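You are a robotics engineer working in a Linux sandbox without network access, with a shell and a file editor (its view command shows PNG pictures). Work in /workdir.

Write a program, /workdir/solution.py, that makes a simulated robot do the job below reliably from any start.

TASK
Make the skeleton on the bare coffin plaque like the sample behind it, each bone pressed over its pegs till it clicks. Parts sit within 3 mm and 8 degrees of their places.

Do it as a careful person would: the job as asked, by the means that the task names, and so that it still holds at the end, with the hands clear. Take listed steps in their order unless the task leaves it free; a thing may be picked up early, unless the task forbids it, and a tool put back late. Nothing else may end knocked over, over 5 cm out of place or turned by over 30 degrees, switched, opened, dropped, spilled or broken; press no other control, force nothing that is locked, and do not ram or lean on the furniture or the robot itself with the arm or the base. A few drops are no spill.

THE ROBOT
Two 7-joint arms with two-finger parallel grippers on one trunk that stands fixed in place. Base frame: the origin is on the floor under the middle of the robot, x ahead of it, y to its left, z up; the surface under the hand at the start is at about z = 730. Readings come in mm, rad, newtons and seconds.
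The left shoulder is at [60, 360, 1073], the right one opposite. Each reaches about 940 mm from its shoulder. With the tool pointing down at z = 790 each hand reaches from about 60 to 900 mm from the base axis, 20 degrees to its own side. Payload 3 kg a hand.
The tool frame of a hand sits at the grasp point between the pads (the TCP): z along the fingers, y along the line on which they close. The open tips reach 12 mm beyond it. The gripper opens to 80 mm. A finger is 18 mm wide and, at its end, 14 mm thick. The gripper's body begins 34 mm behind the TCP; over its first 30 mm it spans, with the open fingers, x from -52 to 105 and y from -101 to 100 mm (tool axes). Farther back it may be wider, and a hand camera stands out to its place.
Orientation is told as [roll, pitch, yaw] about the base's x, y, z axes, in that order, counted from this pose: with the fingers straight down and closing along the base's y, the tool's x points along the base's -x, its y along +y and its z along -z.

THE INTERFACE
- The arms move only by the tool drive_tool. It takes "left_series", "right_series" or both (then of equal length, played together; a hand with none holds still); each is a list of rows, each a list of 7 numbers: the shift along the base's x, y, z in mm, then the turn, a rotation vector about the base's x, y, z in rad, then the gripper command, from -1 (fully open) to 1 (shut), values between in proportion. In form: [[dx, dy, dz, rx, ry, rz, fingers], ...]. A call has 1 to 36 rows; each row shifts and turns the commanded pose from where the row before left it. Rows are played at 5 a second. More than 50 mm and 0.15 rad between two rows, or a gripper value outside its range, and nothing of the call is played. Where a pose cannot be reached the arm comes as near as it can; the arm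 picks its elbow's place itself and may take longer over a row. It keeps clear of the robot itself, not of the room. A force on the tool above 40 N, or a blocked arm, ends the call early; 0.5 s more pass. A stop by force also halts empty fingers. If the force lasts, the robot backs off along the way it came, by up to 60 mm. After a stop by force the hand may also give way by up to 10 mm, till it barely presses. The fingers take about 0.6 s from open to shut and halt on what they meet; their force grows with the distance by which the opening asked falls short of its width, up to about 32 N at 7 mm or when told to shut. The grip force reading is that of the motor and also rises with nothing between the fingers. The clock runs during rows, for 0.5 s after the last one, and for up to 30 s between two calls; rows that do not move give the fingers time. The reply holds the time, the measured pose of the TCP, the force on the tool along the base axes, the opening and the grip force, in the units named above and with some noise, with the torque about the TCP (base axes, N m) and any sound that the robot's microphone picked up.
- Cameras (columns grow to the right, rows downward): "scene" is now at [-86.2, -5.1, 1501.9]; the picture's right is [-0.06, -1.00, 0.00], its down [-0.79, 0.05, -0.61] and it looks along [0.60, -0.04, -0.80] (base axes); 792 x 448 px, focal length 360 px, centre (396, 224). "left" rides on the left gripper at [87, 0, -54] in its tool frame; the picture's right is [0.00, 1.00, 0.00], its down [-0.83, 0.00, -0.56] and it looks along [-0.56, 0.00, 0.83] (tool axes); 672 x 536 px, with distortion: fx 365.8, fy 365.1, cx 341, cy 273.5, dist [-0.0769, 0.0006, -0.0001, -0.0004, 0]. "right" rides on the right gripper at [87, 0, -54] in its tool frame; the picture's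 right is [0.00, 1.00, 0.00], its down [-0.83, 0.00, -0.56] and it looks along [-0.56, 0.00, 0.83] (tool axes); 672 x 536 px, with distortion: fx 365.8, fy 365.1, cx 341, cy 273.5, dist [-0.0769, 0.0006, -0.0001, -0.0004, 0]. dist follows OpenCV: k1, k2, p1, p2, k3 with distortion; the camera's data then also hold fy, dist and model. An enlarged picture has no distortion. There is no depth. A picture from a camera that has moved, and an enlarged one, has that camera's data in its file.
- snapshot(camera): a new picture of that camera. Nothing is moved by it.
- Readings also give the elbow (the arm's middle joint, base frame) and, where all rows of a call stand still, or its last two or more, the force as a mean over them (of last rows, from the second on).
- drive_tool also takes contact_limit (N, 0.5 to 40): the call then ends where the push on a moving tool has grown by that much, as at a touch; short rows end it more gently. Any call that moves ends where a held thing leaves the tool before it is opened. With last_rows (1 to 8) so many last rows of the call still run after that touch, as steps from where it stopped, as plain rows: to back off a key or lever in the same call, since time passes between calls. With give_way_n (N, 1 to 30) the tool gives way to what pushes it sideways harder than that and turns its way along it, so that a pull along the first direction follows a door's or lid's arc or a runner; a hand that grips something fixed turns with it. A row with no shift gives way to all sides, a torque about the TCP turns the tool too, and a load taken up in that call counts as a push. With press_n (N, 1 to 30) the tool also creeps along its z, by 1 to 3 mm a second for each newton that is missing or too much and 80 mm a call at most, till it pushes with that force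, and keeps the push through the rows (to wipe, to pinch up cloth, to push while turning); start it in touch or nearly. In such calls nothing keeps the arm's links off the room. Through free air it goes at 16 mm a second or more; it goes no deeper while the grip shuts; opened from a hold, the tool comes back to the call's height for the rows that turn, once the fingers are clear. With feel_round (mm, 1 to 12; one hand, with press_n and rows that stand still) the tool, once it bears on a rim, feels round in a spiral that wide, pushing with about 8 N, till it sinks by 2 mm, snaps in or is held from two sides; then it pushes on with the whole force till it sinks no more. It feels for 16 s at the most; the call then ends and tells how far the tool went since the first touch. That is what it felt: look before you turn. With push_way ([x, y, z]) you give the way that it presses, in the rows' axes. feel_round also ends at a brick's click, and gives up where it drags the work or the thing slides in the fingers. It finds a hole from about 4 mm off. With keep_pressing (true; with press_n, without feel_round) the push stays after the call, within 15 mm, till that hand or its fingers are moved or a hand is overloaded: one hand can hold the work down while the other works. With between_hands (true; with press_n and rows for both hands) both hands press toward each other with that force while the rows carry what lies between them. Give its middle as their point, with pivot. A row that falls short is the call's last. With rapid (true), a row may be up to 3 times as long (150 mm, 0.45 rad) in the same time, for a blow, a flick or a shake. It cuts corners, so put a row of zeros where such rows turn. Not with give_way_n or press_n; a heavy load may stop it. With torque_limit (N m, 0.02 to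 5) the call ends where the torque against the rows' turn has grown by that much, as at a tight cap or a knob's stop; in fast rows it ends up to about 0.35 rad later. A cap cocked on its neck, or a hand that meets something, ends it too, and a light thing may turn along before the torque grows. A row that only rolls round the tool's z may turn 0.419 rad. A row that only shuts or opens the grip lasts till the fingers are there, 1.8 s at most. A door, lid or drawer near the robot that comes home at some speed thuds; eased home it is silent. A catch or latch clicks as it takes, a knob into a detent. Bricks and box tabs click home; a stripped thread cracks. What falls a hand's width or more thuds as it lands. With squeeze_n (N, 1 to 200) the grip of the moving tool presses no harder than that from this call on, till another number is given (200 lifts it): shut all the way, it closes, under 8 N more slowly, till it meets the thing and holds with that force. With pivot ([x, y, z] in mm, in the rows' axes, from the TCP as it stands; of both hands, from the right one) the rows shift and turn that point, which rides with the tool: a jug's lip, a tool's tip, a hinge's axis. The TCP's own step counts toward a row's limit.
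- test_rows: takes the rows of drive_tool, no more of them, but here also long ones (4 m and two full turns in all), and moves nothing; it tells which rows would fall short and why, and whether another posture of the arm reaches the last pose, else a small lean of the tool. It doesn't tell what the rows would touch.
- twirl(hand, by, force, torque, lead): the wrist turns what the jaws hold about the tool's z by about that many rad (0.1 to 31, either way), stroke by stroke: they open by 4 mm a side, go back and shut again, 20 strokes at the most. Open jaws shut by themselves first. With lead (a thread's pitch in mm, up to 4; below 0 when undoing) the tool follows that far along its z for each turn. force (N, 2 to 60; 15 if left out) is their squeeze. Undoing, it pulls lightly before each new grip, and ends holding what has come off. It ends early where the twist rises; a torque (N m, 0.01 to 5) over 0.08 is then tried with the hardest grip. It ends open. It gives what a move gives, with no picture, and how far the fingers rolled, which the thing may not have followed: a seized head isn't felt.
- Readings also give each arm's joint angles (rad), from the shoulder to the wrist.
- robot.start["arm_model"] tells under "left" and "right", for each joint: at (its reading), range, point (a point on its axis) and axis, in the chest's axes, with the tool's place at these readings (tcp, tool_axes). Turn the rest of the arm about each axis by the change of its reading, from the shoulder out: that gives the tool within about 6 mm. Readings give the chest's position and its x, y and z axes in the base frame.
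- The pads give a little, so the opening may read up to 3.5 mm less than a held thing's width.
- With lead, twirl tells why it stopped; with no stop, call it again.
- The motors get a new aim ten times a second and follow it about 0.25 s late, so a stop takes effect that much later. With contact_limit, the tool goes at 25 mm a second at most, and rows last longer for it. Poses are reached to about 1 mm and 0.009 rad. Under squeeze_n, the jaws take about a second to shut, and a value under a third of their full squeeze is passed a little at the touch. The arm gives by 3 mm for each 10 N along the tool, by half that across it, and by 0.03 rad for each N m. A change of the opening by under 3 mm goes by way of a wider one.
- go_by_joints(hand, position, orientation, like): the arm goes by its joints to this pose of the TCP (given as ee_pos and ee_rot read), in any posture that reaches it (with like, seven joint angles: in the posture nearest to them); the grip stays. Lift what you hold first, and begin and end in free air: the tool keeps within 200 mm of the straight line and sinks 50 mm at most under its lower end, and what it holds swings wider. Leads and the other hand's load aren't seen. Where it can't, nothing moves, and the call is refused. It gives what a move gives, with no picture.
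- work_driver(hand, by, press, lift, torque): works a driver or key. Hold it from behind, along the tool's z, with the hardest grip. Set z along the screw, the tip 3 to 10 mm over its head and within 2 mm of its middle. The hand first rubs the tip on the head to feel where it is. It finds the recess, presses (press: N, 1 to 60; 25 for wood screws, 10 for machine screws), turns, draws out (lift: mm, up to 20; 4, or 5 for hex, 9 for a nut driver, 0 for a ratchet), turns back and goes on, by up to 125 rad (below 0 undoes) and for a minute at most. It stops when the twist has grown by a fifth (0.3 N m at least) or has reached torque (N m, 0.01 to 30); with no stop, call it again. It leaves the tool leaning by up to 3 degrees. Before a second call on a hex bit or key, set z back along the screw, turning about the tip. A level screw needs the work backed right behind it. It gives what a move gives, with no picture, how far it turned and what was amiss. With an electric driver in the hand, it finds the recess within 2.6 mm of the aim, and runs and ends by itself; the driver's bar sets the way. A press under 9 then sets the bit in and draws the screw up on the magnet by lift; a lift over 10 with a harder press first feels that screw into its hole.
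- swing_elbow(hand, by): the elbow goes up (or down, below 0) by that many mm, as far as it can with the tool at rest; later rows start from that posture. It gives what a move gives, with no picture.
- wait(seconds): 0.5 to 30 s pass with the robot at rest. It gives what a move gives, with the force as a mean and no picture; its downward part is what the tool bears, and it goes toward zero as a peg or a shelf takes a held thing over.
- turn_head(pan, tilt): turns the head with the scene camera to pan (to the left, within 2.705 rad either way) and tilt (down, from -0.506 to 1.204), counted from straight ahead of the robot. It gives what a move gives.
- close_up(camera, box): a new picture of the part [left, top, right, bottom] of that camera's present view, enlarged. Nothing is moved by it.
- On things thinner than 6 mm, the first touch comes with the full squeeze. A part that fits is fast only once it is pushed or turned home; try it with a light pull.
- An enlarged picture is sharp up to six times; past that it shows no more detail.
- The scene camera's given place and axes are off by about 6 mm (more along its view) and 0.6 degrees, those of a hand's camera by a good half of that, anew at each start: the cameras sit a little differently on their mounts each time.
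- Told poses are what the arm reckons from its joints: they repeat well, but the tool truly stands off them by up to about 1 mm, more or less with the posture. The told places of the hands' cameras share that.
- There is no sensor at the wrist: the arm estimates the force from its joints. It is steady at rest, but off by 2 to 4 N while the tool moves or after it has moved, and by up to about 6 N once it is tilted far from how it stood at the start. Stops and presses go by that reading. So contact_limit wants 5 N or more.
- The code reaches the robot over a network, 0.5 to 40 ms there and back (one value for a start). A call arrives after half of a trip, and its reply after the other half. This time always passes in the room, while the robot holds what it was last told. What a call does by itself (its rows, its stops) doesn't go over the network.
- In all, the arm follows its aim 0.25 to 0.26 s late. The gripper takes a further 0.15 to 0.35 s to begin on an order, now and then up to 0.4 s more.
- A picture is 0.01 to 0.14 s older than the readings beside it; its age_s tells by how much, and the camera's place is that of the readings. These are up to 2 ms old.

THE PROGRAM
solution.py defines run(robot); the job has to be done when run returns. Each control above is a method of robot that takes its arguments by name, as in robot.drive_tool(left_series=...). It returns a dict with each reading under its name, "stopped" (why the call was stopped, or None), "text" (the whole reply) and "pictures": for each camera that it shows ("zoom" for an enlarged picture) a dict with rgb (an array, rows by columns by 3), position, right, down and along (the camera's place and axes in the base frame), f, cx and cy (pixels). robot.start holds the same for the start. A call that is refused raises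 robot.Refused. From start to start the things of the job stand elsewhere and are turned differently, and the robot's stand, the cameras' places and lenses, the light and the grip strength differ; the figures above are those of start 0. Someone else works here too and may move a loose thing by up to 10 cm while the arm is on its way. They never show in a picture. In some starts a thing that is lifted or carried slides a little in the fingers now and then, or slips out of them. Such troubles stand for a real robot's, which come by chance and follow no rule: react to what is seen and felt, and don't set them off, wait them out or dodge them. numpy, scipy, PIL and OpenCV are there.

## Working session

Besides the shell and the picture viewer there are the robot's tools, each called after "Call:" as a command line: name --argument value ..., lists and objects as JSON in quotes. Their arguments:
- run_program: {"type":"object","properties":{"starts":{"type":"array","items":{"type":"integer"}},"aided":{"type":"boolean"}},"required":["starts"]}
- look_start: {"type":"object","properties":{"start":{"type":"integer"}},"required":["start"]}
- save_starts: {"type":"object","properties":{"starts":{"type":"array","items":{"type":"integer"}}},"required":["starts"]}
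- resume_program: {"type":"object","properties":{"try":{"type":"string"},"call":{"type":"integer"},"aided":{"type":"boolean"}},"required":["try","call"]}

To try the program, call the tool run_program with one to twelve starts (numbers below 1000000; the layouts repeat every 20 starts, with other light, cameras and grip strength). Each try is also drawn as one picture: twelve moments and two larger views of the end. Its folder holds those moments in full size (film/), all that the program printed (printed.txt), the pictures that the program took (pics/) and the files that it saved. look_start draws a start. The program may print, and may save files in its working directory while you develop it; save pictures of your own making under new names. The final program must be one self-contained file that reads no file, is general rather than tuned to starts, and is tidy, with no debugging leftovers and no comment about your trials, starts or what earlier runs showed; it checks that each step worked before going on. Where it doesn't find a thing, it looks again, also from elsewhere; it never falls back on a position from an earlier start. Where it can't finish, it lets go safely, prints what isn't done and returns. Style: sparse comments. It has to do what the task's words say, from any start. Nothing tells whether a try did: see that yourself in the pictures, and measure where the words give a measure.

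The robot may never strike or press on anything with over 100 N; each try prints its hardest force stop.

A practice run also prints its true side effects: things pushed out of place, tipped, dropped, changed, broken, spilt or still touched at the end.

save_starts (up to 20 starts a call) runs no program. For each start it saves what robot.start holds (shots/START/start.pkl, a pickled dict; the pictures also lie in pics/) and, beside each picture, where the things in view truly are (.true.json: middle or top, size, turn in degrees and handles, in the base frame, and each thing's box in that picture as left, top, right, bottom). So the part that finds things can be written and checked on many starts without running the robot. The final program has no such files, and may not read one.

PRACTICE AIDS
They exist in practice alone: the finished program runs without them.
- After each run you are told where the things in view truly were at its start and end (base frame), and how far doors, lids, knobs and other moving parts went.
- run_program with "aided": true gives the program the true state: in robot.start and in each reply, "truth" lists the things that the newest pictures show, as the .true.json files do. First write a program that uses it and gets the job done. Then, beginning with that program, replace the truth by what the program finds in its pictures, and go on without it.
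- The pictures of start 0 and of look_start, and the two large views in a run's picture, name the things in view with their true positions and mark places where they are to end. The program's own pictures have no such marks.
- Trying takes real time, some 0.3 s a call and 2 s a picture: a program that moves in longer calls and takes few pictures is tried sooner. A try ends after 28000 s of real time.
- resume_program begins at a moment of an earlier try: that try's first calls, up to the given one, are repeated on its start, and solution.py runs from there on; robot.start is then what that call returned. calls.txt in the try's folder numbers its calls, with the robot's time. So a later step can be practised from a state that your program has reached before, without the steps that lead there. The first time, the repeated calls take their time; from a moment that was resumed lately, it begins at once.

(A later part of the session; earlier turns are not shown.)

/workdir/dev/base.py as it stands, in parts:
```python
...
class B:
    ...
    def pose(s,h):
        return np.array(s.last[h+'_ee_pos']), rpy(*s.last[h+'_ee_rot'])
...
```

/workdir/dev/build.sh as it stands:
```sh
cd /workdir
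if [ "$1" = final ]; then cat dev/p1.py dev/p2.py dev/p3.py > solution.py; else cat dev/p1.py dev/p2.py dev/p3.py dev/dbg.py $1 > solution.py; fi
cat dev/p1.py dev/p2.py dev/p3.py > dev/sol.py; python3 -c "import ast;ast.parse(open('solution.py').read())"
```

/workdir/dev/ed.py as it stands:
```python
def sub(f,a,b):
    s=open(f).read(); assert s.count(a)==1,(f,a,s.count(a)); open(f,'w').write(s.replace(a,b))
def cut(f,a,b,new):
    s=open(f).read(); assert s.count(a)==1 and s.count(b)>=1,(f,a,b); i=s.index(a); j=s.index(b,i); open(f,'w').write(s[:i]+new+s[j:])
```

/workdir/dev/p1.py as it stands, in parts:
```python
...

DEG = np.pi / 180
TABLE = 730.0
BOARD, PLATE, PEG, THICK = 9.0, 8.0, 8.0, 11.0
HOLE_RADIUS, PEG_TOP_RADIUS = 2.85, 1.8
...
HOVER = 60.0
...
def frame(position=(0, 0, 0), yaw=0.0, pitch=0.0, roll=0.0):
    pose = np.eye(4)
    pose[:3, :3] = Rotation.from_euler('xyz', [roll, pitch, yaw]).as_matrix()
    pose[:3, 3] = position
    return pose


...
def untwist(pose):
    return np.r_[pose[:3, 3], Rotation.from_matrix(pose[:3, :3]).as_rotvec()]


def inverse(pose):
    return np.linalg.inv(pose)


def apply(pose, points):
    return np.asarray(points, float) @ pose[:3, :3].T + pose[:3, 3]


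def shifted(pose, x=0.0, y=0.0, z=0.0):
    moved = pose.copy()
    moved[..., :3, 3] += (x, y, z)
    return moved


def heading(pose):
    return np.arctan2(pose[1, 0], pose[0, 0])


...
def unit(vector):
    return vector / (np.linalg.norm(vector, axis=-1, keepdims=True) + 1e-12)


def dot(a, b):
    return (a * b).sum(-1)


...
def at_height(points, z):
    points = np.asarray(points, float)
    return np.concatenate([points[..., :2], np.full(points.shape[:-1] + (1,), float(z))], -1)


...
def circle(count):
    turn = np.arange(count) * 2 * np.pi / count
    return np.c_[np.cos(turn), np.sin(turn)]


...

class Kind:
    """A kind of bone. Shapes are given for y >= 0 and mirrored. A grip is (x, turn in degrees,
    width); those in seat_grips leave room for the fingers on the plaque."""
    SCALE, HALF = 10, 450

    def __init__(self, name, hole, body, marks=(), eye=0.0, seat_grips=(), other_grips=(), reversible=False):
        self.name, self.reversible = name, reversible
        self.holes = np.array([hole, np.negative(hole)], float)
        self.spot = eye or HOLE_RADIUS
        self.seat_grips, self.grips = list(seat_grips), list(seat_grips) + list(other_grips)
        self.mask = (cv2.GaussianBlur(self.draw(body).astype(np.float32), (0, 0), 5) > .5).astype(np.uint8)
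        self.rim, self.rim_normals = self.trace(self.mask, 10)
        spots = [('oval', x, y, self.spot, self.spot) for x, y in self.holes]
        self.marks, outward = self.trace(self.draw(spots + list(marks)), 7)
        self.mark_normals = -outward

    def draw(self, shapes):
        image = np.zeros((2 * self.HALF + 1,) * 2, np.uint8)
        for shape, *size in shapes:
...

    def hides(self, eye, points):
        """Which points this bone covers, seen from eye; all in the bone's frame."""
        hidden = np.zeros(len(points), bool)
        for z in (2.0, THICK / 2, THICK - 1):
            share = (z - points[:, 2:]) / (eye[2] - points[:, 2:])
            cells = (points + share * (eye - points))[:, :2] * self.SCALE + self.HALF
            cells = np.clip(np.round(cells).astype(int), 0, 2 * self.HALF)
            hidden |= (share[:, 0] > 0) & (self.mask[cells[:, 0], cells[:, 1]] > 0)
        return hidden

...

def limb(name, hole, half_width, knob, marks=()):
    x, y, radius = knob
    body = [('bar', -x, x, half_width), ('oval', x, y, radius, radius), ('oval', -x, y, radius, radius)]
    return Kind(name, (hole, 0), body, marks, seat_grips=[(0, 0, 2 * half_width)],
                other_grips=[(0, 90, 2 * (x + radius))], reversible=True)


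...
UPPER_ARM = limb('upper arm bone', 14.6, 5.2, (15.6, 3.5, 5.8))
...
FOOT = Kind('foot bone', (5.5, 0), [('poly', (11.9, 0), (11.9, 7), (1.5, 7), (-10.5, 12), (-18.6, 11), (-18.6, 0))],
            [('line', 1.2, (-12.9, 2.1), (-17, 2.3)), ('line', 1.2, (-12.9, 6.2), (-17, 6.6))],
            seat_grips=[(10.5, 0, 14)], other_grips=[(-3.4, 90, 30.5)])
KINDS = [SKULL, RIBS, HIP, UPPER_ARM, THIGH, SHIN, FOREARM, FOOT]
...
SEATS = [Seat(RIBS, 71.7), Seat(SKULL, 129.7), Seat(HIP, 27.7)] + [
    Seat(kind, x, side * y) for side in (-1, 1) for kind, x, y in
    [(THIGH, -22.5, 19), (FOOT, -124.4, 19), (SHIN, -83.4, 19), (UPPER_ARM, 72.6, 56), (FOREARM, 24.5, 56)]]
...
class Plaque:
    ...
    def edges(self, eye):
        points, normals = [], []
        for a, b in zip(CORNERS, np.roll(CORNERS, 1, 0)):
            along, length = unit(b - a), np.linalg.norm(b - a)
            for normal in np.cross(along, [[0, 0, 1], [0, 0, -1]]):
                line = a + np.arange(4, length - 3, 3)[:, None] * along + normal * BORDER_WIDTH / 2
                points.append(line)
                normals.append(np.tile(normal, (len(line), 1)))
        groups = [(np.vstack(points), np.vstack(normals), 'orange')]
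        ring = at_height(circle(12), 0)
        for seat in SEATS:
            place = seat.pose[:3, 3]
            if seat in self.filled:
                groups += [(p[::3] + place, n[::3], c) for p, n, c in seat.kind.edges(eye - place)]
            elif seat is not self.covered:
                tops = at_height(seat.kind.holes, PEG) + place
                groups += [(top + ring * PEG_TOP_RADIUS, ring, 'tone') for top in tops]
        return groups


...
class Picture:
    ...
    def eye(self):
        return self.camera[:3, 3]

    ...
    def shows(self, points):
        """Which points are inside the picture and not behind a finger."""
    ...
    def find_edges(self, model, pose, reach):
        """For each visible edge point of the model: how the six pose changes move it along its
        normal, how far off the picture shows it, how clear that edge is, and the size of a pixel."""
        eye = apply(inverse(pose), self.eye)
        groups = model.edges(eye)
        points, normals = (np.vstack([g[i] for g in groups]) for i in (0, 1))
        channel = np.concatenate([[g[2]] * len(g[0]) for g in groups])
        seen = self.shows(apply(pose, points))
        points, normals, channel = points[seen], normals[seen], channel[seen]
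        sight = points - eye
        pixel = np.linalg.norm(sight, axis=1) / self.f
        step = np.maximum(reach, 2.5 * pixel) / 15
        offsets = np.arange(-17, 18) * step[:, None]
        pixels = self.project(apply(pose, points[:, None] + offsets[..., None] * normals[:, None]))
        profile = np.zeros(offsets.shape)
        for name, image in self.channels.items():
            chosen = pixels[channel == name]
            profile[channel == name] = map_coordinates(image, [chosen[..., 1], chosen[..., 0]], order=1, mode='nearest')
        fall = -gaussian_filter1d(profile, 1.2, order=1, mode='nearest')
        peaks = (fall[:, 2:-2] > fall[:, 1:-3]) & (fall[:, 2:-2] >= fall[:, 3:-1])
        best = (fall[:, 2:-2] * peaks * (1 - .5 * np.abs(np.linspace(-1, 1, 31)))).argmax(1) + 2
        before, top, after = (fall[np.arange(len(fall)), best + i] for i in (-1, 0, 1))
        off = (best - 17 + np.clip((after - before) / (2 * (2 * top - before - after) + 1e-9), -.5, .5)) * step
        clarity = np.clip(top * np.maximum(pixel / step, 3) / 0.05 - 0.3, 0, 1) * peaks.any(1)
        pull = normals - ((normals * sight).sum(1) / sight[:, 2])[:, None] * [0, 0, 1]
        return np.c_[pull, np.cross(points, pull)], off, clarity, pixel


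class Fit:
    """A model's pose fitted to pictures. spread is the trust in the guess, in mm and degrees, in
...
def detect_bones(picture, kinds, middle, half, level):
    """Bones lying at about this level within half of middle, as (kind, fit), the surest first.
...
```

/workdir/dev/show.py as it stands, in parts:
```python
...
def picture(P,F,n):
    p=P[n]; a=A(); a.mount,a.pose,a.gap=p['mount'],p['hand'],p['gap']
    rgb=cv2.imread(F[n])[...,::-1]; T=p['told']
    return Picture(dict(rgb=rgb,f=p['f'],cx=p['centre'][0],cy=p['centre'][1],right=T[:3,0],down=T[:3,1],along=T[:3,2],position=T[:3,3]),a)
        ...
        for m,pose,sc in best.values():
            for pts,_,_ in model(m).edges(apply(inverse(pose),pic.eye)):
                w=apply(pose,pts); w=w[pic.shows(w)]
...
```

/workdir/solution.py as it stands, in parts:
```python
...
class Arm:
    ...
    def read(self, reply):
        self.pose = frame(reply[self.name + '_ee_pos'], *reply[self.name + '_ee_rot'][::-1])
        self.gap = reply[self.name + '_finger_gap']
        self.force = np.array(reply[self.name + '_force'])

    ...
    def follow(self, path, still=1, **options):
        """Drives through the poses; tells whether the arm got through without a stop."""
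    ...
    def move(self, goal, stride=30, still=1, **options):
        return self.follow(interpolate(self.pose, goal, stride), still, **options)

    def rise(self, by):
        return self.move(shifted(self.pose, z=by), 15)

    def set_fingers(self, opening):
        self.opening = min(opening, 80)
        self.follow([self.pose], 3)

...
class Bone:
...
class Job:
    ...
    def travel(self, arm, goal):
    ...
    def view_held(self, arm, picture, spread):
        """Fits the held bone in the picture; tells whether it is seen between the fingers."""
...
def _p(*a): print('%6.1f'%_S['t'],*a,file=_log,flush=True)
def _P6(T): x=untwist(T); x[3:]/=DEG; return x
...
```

View /tmp/show.png

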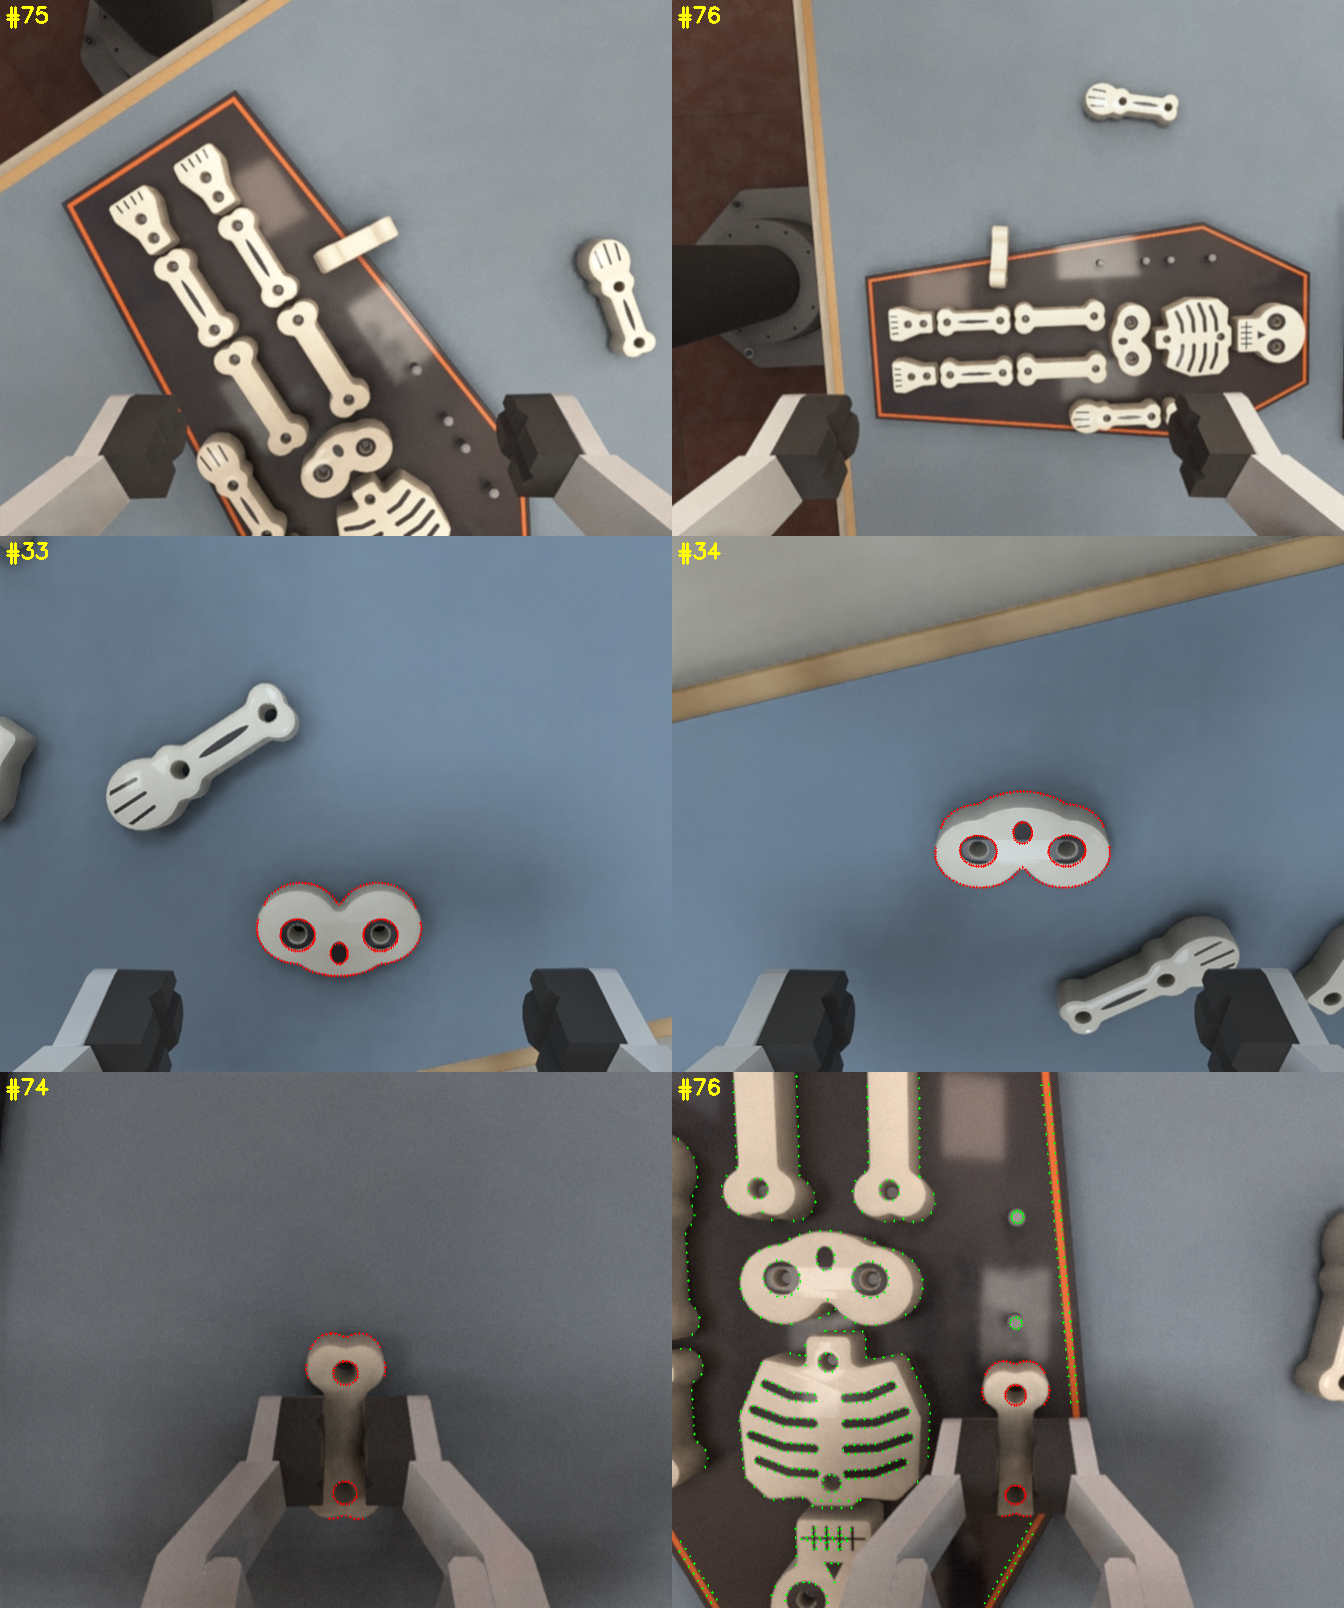

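```bash
cd /workdir/dev; python3 - <<'E'
from ed import *
cut('p1.py','    def hides(self, eye, points):','def limb(','''    def contains(self, points, margin=0.0):
        cells = np.clip(np.round(points[..., :2] * self.SCALE + self.HALF).astype(int), 0, 2 * self.HALF)
        return (self.mask[cells[..., 0], cells[..., 1]] > 0) & (np.abs(points[..., 2] - THICK / 2) < THICK / 2 + margin)

    def edges(self, eye):
        """The edges seen from eye: points, tangents, the way to the darker side, and the colour channel."""
        facing = dot(eye - self.rim, self.rim_normals) > 0
        slope = unit(eye - self.middle)[2]
        parts = []
        for z, cap, in_view in ((THICK - 0.4, UP, eye[2] > THICK), (0.3, -UP, eye[2] < 0)):
            normals = self.rim_normals[facing != in_view]
            parts.append((at_height(self.rim[facing != in_view], z), np.cross(UP, normals), normals + cap))
        turning = (facing != np.roll(facing, 1)) & (abs(slope) < 0.7)
        for z in np.arange(1.5, THICK - 1):
            parts.append((at_height(self.rim[turning], z), np.tile(UP, (turning.sum(), 1)), self.rim_normals[turning]))
        points, tangents, outward = map(np.vstack, zip(*parts))
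        rays = (points + 0.5 * outward)[:, None] + unit(eye - points)[:, None] * np.geomspace(2, 40, 7)[:, None]
        seen = ~self.contains(rays, -0.5).any(1)
        groups = [(points[seen], tangents[seen], outward[seen], 'tone')]
        if slope > 0.3:
            groups.append(flat_edges(at_height(self.marks, THICK), self.mark_normals))
        elif slope < -0.3:
            groups += [flat_edges(at_height(hole + HOLE_RADIUS * circle(24), 0), -circle(24)) for hole in self.holes]
        return groups


''')
sub('p1.py','''        self.mark_normals = -outward
''','''        self.mark_normals = -outward
        self.corners = np.vstack([self.rim, at_height(self.rim, THICK)])
        self.middle = (self.corners.min(0) + self.corners.max(0)) / 2
''')
sub('p1.py','''class Kind:''','''def flat_edges(points, normals, channel='tone'):
    normals = at_height(normals, 0)
    return points, np.cross(UP, normals), normals, channel


class Kind:''')
sub('p1.py','''DEG = np.pi / 180
''','''DEG = np.pi / 180
UP = np.array([0.0, 0.0, 1.0])
''')
sub('p1.py',"groups = [(np.vstack(points), np.vstack(normals), 'orange')]","groups = [flat_edges(np.vstack(points), np.vstack(normals), 'orange')]")
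sub('p1.py',"[(p[::3] + place, n[::3], c) for p, n, c in seat.kind.edges(eye - place)]","[(p[::3] + place, t[::3], n[::3], c) for p, t, n, c in seat.kind.edges(eye - place)]")
sub('p1.py',"[(top + ring * PEG_TOP_RADIUS, ring, 'tone') for top in tops]","[flat_edges(top + ring * PEG_TOP_RADIUS, ring) for top in tops]")
sub('p1.py','''        points, normals = (np.vstack([g[i] for g in groups]) for i in (0, 1))
        channel = np.concatenate([[g[2]] * len(g[0]) for g in groups])
        seen = self.shows(apply(pose, points))
        points, normals, channel = points[seen], normals[seen], channel[seen]
        sight = points - eye
''','''        points, tangents, outward = (np.vstack([g[i] for g in groups]) for i in range(3))
        channel = np.repeat([g[3] for g in groups], [len(g[0]) for g in groups])
        seen = self.shows(apply(pose, points))
        points, channel, sight = points[seen], channel[seen], points[seen] - eye
        normals = unit(np.cross(tangents[seen], sight))
        normals *= np.sign(dot(normals, outward[seen]))[:, None]
''')
sub('p1.py','''        pull = normals - ((normals * sight).sum(1) / sight[:, 2])[:, None] * [0, 0, 1]
        return np.c_[pull, np.cross(points, pull)], off, clarity, pixel''','''        return np.c_[normals, np.cross(points, normals)], off, clarity, pixel''')
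sub('show.py',"for pts,_,_ in","for pts,_,_,_ in")
E
cat > mkres.py <<'E'
"""mkres.py RUN CALL [extra.py] : solution.py that goes on from that call with the saved job state"""
import sys,pickle,zlib,base64,os
S=pickle.loads(zlib.decompress(open('/workdir/runs/%s/states.z'%sys.argv[1],'rb').read()))
c=int(sys.argv[2]); blob=base64.b64encode(zlib.compress(pickle.dumps((S[c],S['ground'])))).decode()
open('/tmp/res.py','w').write('''
import base64,zlib
def restore(robot):
    s,g=_pk.loads(zlib.decompress(base64.b64decode("%s")))
    j=Job(robot); _S['calls']=0
    for a,m,o in zip(j.arms,s['mounts'],s['open']): a.mount,a.opening=m,o
    j.plaque=s['plaque']; j.bones=[Bone(KINDS[k],p,sc) for k,p,sc in s['bones']]
    j.filled=[SEATS[i] for i in s['filled']]; j.unclicked=[SEATS[i] for i in s['unclicked']]; j.link.clicks=s['clicks']
    j.ground.level,j.ground.fixed,j.ground.mat,j.ground.sample=g['level'],g['fixed'].astype(np.float32),g['mat'],g['sample']
    return j
def _run(robot):
    j=restore(robot); j.assemble(); j.finish()
'''%blob+(open(sys.argv[3]).read() if len(sys.argv)>3 else ''))
os.system('sh /workdir/dev/build.sh /tmp/res.py')
E
cat > x2.py <<'E'

def _run(robot):
    j=restore(robot); arm=j.arms[0]
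    def trial(kind,x,turn,lean,gap,sq):
        bone=min([b for b in j.bones if b.kind is kind],key=lambda b:-b.pose[1,3])
        w=kind.seat_grips[0][2]; l=lean*DEG
        hold=frame((x,0,0),turn*DEG)@frame((5.5*np.sin(l),0,12*np.cos(l)+9*abs(np.sin(l))+gap),pitch=l)
        arm.opening=w+18
        if not j.travel(arm,shifted(bone.pose@hold,z=HOVER)): return
        pic=arm.picture(1.5); f=[f for _,f in detect_bones(pic,[kind],bone.pose[:2,3],60,j.ground.level)]
        if not f: _p('LOST'); return
        p=f[0].pose
        if p[:2,0]@bone.pose[:2,0]<0: p=p@frame(yaw=np.pi)
        bone.pose=Fit([pic],kind,frame((*p[:2,3],j.ground.level),heading(p)),(3,3,.05,.05,.05,3),2.5).pose
        g=bone.pose@hold
        arm.move(shifted(g,z=16),15,0); arm.move(g,4); err=untwist(inverse(g)@arm.pose)[:3]; f0=arm.force[2]
        arm.opening=0; ok=arm.follow([arm.pose],4,squeeze_n=sq); f1=arm.force[2]; gp=arm.gap
        j.held=Bone(kind,inverse(arm.pose)@bone.pose); h0=j.held.pose
        arm.rise(12); s=j.view_held(arm,arm.picture(1.3,536),(2,2,1,1,2,4))
        _p('TRIAL',kind.name[:5],x,turn,lean,gap,sq,'ok' if ok else 'STOP','dF %.0f gap %.1f %.1f'%(f1-f0,gp,arm.gap),np.round(err,1),s,np.round(_P6(inverse(h0)@j.held.pose),1))
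        arm.move(shifted(g,z=.3),4); j.held=None; arm.set_fingers(w+18); arm.rise(40)
    for gap,sq in ((3.2,200),(4.6,200),(3.2,15)):
        for x in (-3,3,-1.5,1.5,0): trial(UPPER_ARM,x,0,30,gap,sq)
    for x in (9,10.5,12): trial(FOOT,x,0,30,3.2,200)
    for x in (9,10.5,12): trial(FOOT,x,0,15,2.5,200)
    for x in (9.5,11.5,13): trial(FOOT,x,180,30,3.2,200)
E
grep -B1 "PLAN left foot" ../runs/011_start26/log.txt | cut -c1-120; python3 mkres.py 011_start26 $(grep -B1 "PLAN left foot" ../runs/011_start26/log.txt | head -1 | awk '{print $4}') x2.py
```

```text
 343.1 -- call 257
 343.1 PLAN left foot bone [441.39 227.29 739.4   29.78] 0.0 ('left', (10.5, 0, 14), 0, 30) seat
```

Call:
resume_program --try "011_start26" --call 257 --aided true

```text
start 26: the program ran to its end; ended at 620 s after 264 calls; force stops 0; side effects: none; picture: runs/012_start26/film.png
truly, at the start (base frame, mm): coffin plaque middle [525.0, -15.0, 747.0], turned -90.0 degrees; skull middle [644.0, -342.0, 744.0], turned -44.0 degrees; rib cage middle [358.0, 285.0, 744.0], turned 87.0 degrees; hip bone middle [555.0, -350.0, 744.0], turned -80.0 degrees; upper arm bone middle [450.0, 145.0, 744.0], turned -75.0 degrees; upper arm bone middle [614.0, -175.0, 744.0], turned 117.0 degrees; forearm bone middle [561.0, 152.0, 744.0], turned -100.0 degrees; forearm bone middle [495.0, -256.0, 744.0], turned 142.0 degrees; thigh bone middle [509.0, 308.0, 744.0], turned -137.0 degrees; thigh bone middle [450.0, -175.0, 744.0], turned -102.0 degrees; shin bone middle [525.0, 230.0, 744.0], turned -115.0 degrees; shin bone middle [545.0, -180.0, 744.0], turned -84.0 degrees; foot bone middle [437.0, 228.0, 744.0], turned -60.0 degrees; foot bone middle [429.0, -250.0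, 744.0], turned -171.0 degrees; skeleton kit board middle [620.0, -15.0, 734.0], turned -90.0 degrees; ball of twine middle [490.0, 458.0, 766.0], turned -93.0 degrees
truly, at the end (base frame, mm): coffin plaque middle [525.0, -16.0, 747.0], turned -90.0 degrees; skull middle [652.0, -16.0, 753.0], turned -90.0 degrees; rib cage middle [597.0, -16.0, 753.0], turned -90.0 degrees; hip bone middle [553.0, -16.0, 753.0], turned -90.0 degrees; upper arm bone middle [467.0, 139.0, 744.0], turned -66.0 degrees; upper arm bone middle [598.0, -72.0, 753.0], turned 89.0 degrees; forearm bone middle [561.0, 152.0, 744.0], turned -100.0 degrees; forearm bone middle [541.0, -72.0, 753.0], turned -90.0 degrees; thigh bone middle [503.0, 3.0, 753.0], turned -90.0 degrees; thigh bone middle [503.0, -35.0, 753.0], turned -90.0 degrees; shin bone middle [525.0, 230.0, 744.0], turned -115.0 degrees; foot bone middle [435.0, 215.0, 744.0], turned -43.0 degrees; ball of twine middle [490.0, 458.0, 766.0], turned -93.0 degrees; skeleton kit board middle [620.0, -15.0, 734.0], turned -90.0 degrees; winding peg middle [615.0, 478.0, 761.0], turned -90.0 degrees; winding peg middle [660.0, 478.0, 761.0], turned -90.0 degrees
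```

```bash
cd /workdir; cat runs/012*/printed.txt | tail -5; grep -E "TRIAL|LOST|FAILED" runs/012*/log.txt | cut -c14-170; grep -h -E "PLAN skull.*seat|PLAN rib.*seat|PRESSED (skull|rib)|sank" runs/01[01]*/log.txt | cut -c1-110 | awk '/PLAN skull/{printf "%s\n",$0} /sank/{print "   feel"}'
```

```text
upper -3 0 30 3.2 200 ok dF 5 gap 9.0 9.0 [ 0.2  0.2 -0.7] True [-0.8 -0.9  0.4  0.3 -0.   2.2]
upper 3 0 30 3.2 200 ok dF -1 gap 9.0 9.0 [-0.4  1.2 -0.9] True [ 2.7  1.3  0.4 -0.   0.1  0.3]
upper -1.5 0 30 3.2 200 ok dF 3 gap 9.0 9.0 [-0.7 -0.1 -0.3] True [-0.1 -1.1  0.5 -0.   0.1  2.2]
upper 1.5 0 30 3.2 200 ok dF 4 gap 9.4 9.4 [-0.2 -0.1 -0.9] True [ 1.5 -0.1  0.5  0.2 -0.4  0.4]
upper 0 0 30 3.2 200 ok dF 1 gap 9.4 9.2 [-0.1  0.1 -0.3] True [-0.  -0.1  0.5 -0.   0.   1. ]
upper -3 0 30 4.6 200 ok dF 2 gap 8.8 8.8 [ 0.3  0.4 -0.1] True [-0.6  0.2  0.3  0.2  0.6  0.3]
upper 3 0 30 4.6 200 ok dF -0 gap 9.0 9.0 [ 0.  -0.2 -0.3] True [ 3.2 -0.2  0.1  0.6  0.7  2.1]
upper -1.5 0 30 4.6 200 ok dF -1 gap 9.0 9.0 [ 0.2  0.  -0.1] True [-0.5  0.1  0.4 -0.4  0.2  2.3]
upper 1.5 0 30 4.6 200 ok dF 0 gap 9.0 9.0 [ 0.2  0.  -0.1] True [ 1.8 -0.4  0.5  0.1  1.5  2.3]
upper 0 0 30 4.6 200 ok dF 1 gap 9.0 9.0 [-0.3  0.1 -0.2] True [-0.5 -0.1 -0.1  0.1 -0.1  0.4]
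upper -3 0 30 3.2 15 ok dF 2 gap 9.2 9.2 [-0.6  0.1 -0.1] True [-0.8 -0.3  0.5  0.   0.7  0.8]
upper 3 0 30 3.2 15 ok dF 3 gap 9.4 9.4 [ 0.3  0.  -0.2] True [ 3.4 -0.1 -0.   0.1  0.5  0.6]
upper -1.5 0 30 3.2 15 ok dF 4 gap 9.2 9.2 [-0.2  0.2  0.3] True [-0.3 -0.2 -0.   0.1  0.1  1.1]
upper 1.5 0 30 3.2 15 ok dF -2 gap 9.2 9.2 [-0.1 -0.1  0.8] True [ 2.1 -0.4  0.2 -0.2  0.4  1.5]
upper 0 0 30 3.2 15 ok dF 3 gap 9.2 9.2 [-0.2 -0.2  0.2] True [ 0.1 -0.4  0.   0.3  0.1  0.8]
foot  9 0 30 3.2 200 ok dF 0 gap 13.0 13.0 [-0.  -0.1 -0.1] True [-1.1 -0.6 -0.1  0.1  0.7  0. ]
foot  10.5 0 30 3.2 200 ok dF 1 gap 12.6 12.6 [-0.2 -0.2  0.2] True [-1.3 -0.7 -0.4  0.1  1.7  0.7]
foot  12 0 30 3.2 200 ok dF -1 gap 12.6 12.6 [-0.4 -0.3  0.1] True [-2.  -0.6  0.3 -0.1  2.1 -0.4]
foot  9 0 15 2.5 200 ok dF 0 gap 13.0 13.0 [0.1 0.4 0.3] True [-3.2 -0.2  0.5 -0.   0.3  3.5]
foot  10.5 0 15 2.5 200 ok dF 0 gap 13.2 13.2 [ 0.2  0.7 -0.8] True [-1.4  0.4  0.1  0.  -0.   2. ]
foot  12 0 15 2.5 200 ok dF -1 gap 13.2 13.2 [ 0.1  0.7 -0.5] True [-1.   0.1  0.7  0.3 -0.1  3.4]
foot  9.5 180 30 3.2 200 ok dF -0 gap 13.7 13.7 [0.4 0.2 0.1] True [-0.4 -1.   0.1 -0.1 -0.1  0.6]
foot  11.5 180 30 3.2 200 ok dF 0 gap 13.2 13.2 [-0.2 -0.3  0.4] True [-0.4 -1.6  0.3 -0.2  0.3  2.3]
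foot  13 180 30 3.2 200 ok dF 1 gap 13.2 13.2 [0.2 0.3 0.6] True [-1.1 -1.7  1.  -0.1  1.6  1.9]
 118.7 PLAN skull [ 347.5  -212.63  739.45  -68.84] 1.9 ('right', (3, -18, 41.5), 1, 30) seat
 135.8 PLAN skull [ 554.24 -391.4   729.98 -116.17] 0.6 ('right', (3, 0, 42), 1, 30) seat
   feel
 157.7 PLAN skull [ 660.62 -179.74  739.27  -30.07] 0.9 ('left', (3, 18, 41.5), 1, 30) seat
 137.7 PLAN skull [ 719.2  -278.25  739.22   69.76] 1.6 ('right', (3, -18, 41.5), 1, 30) seat
   feel
 129.7 PLAN skull [ 826.05 -285.55  739.79  -15.99] 0.5 ('right', (3, -18, 41.5), 1, 30) seat
 124.9 PLAN skull [ 646.74 -341.02  739.4    46.15] 3.5 ('right', (3, 0, 42), 0, 15) seat
 176.7 PLAN skull [ 750.22 -149.31  738.89  -30.08] 3.5 ('left', (3, 18, 41.5), 1, 30) seat
 158.5 PLAN skull [ 639.99 -424.87  739.07   36.75] 2.2 ('right', (3, 18, 41.5), 1, 22) seat
 157.9 PLAN skull [ 858.4  -233.44  739.8   -43.41] 6.5 ('right', (3, 18, 41.5), 1, 37) seat
```

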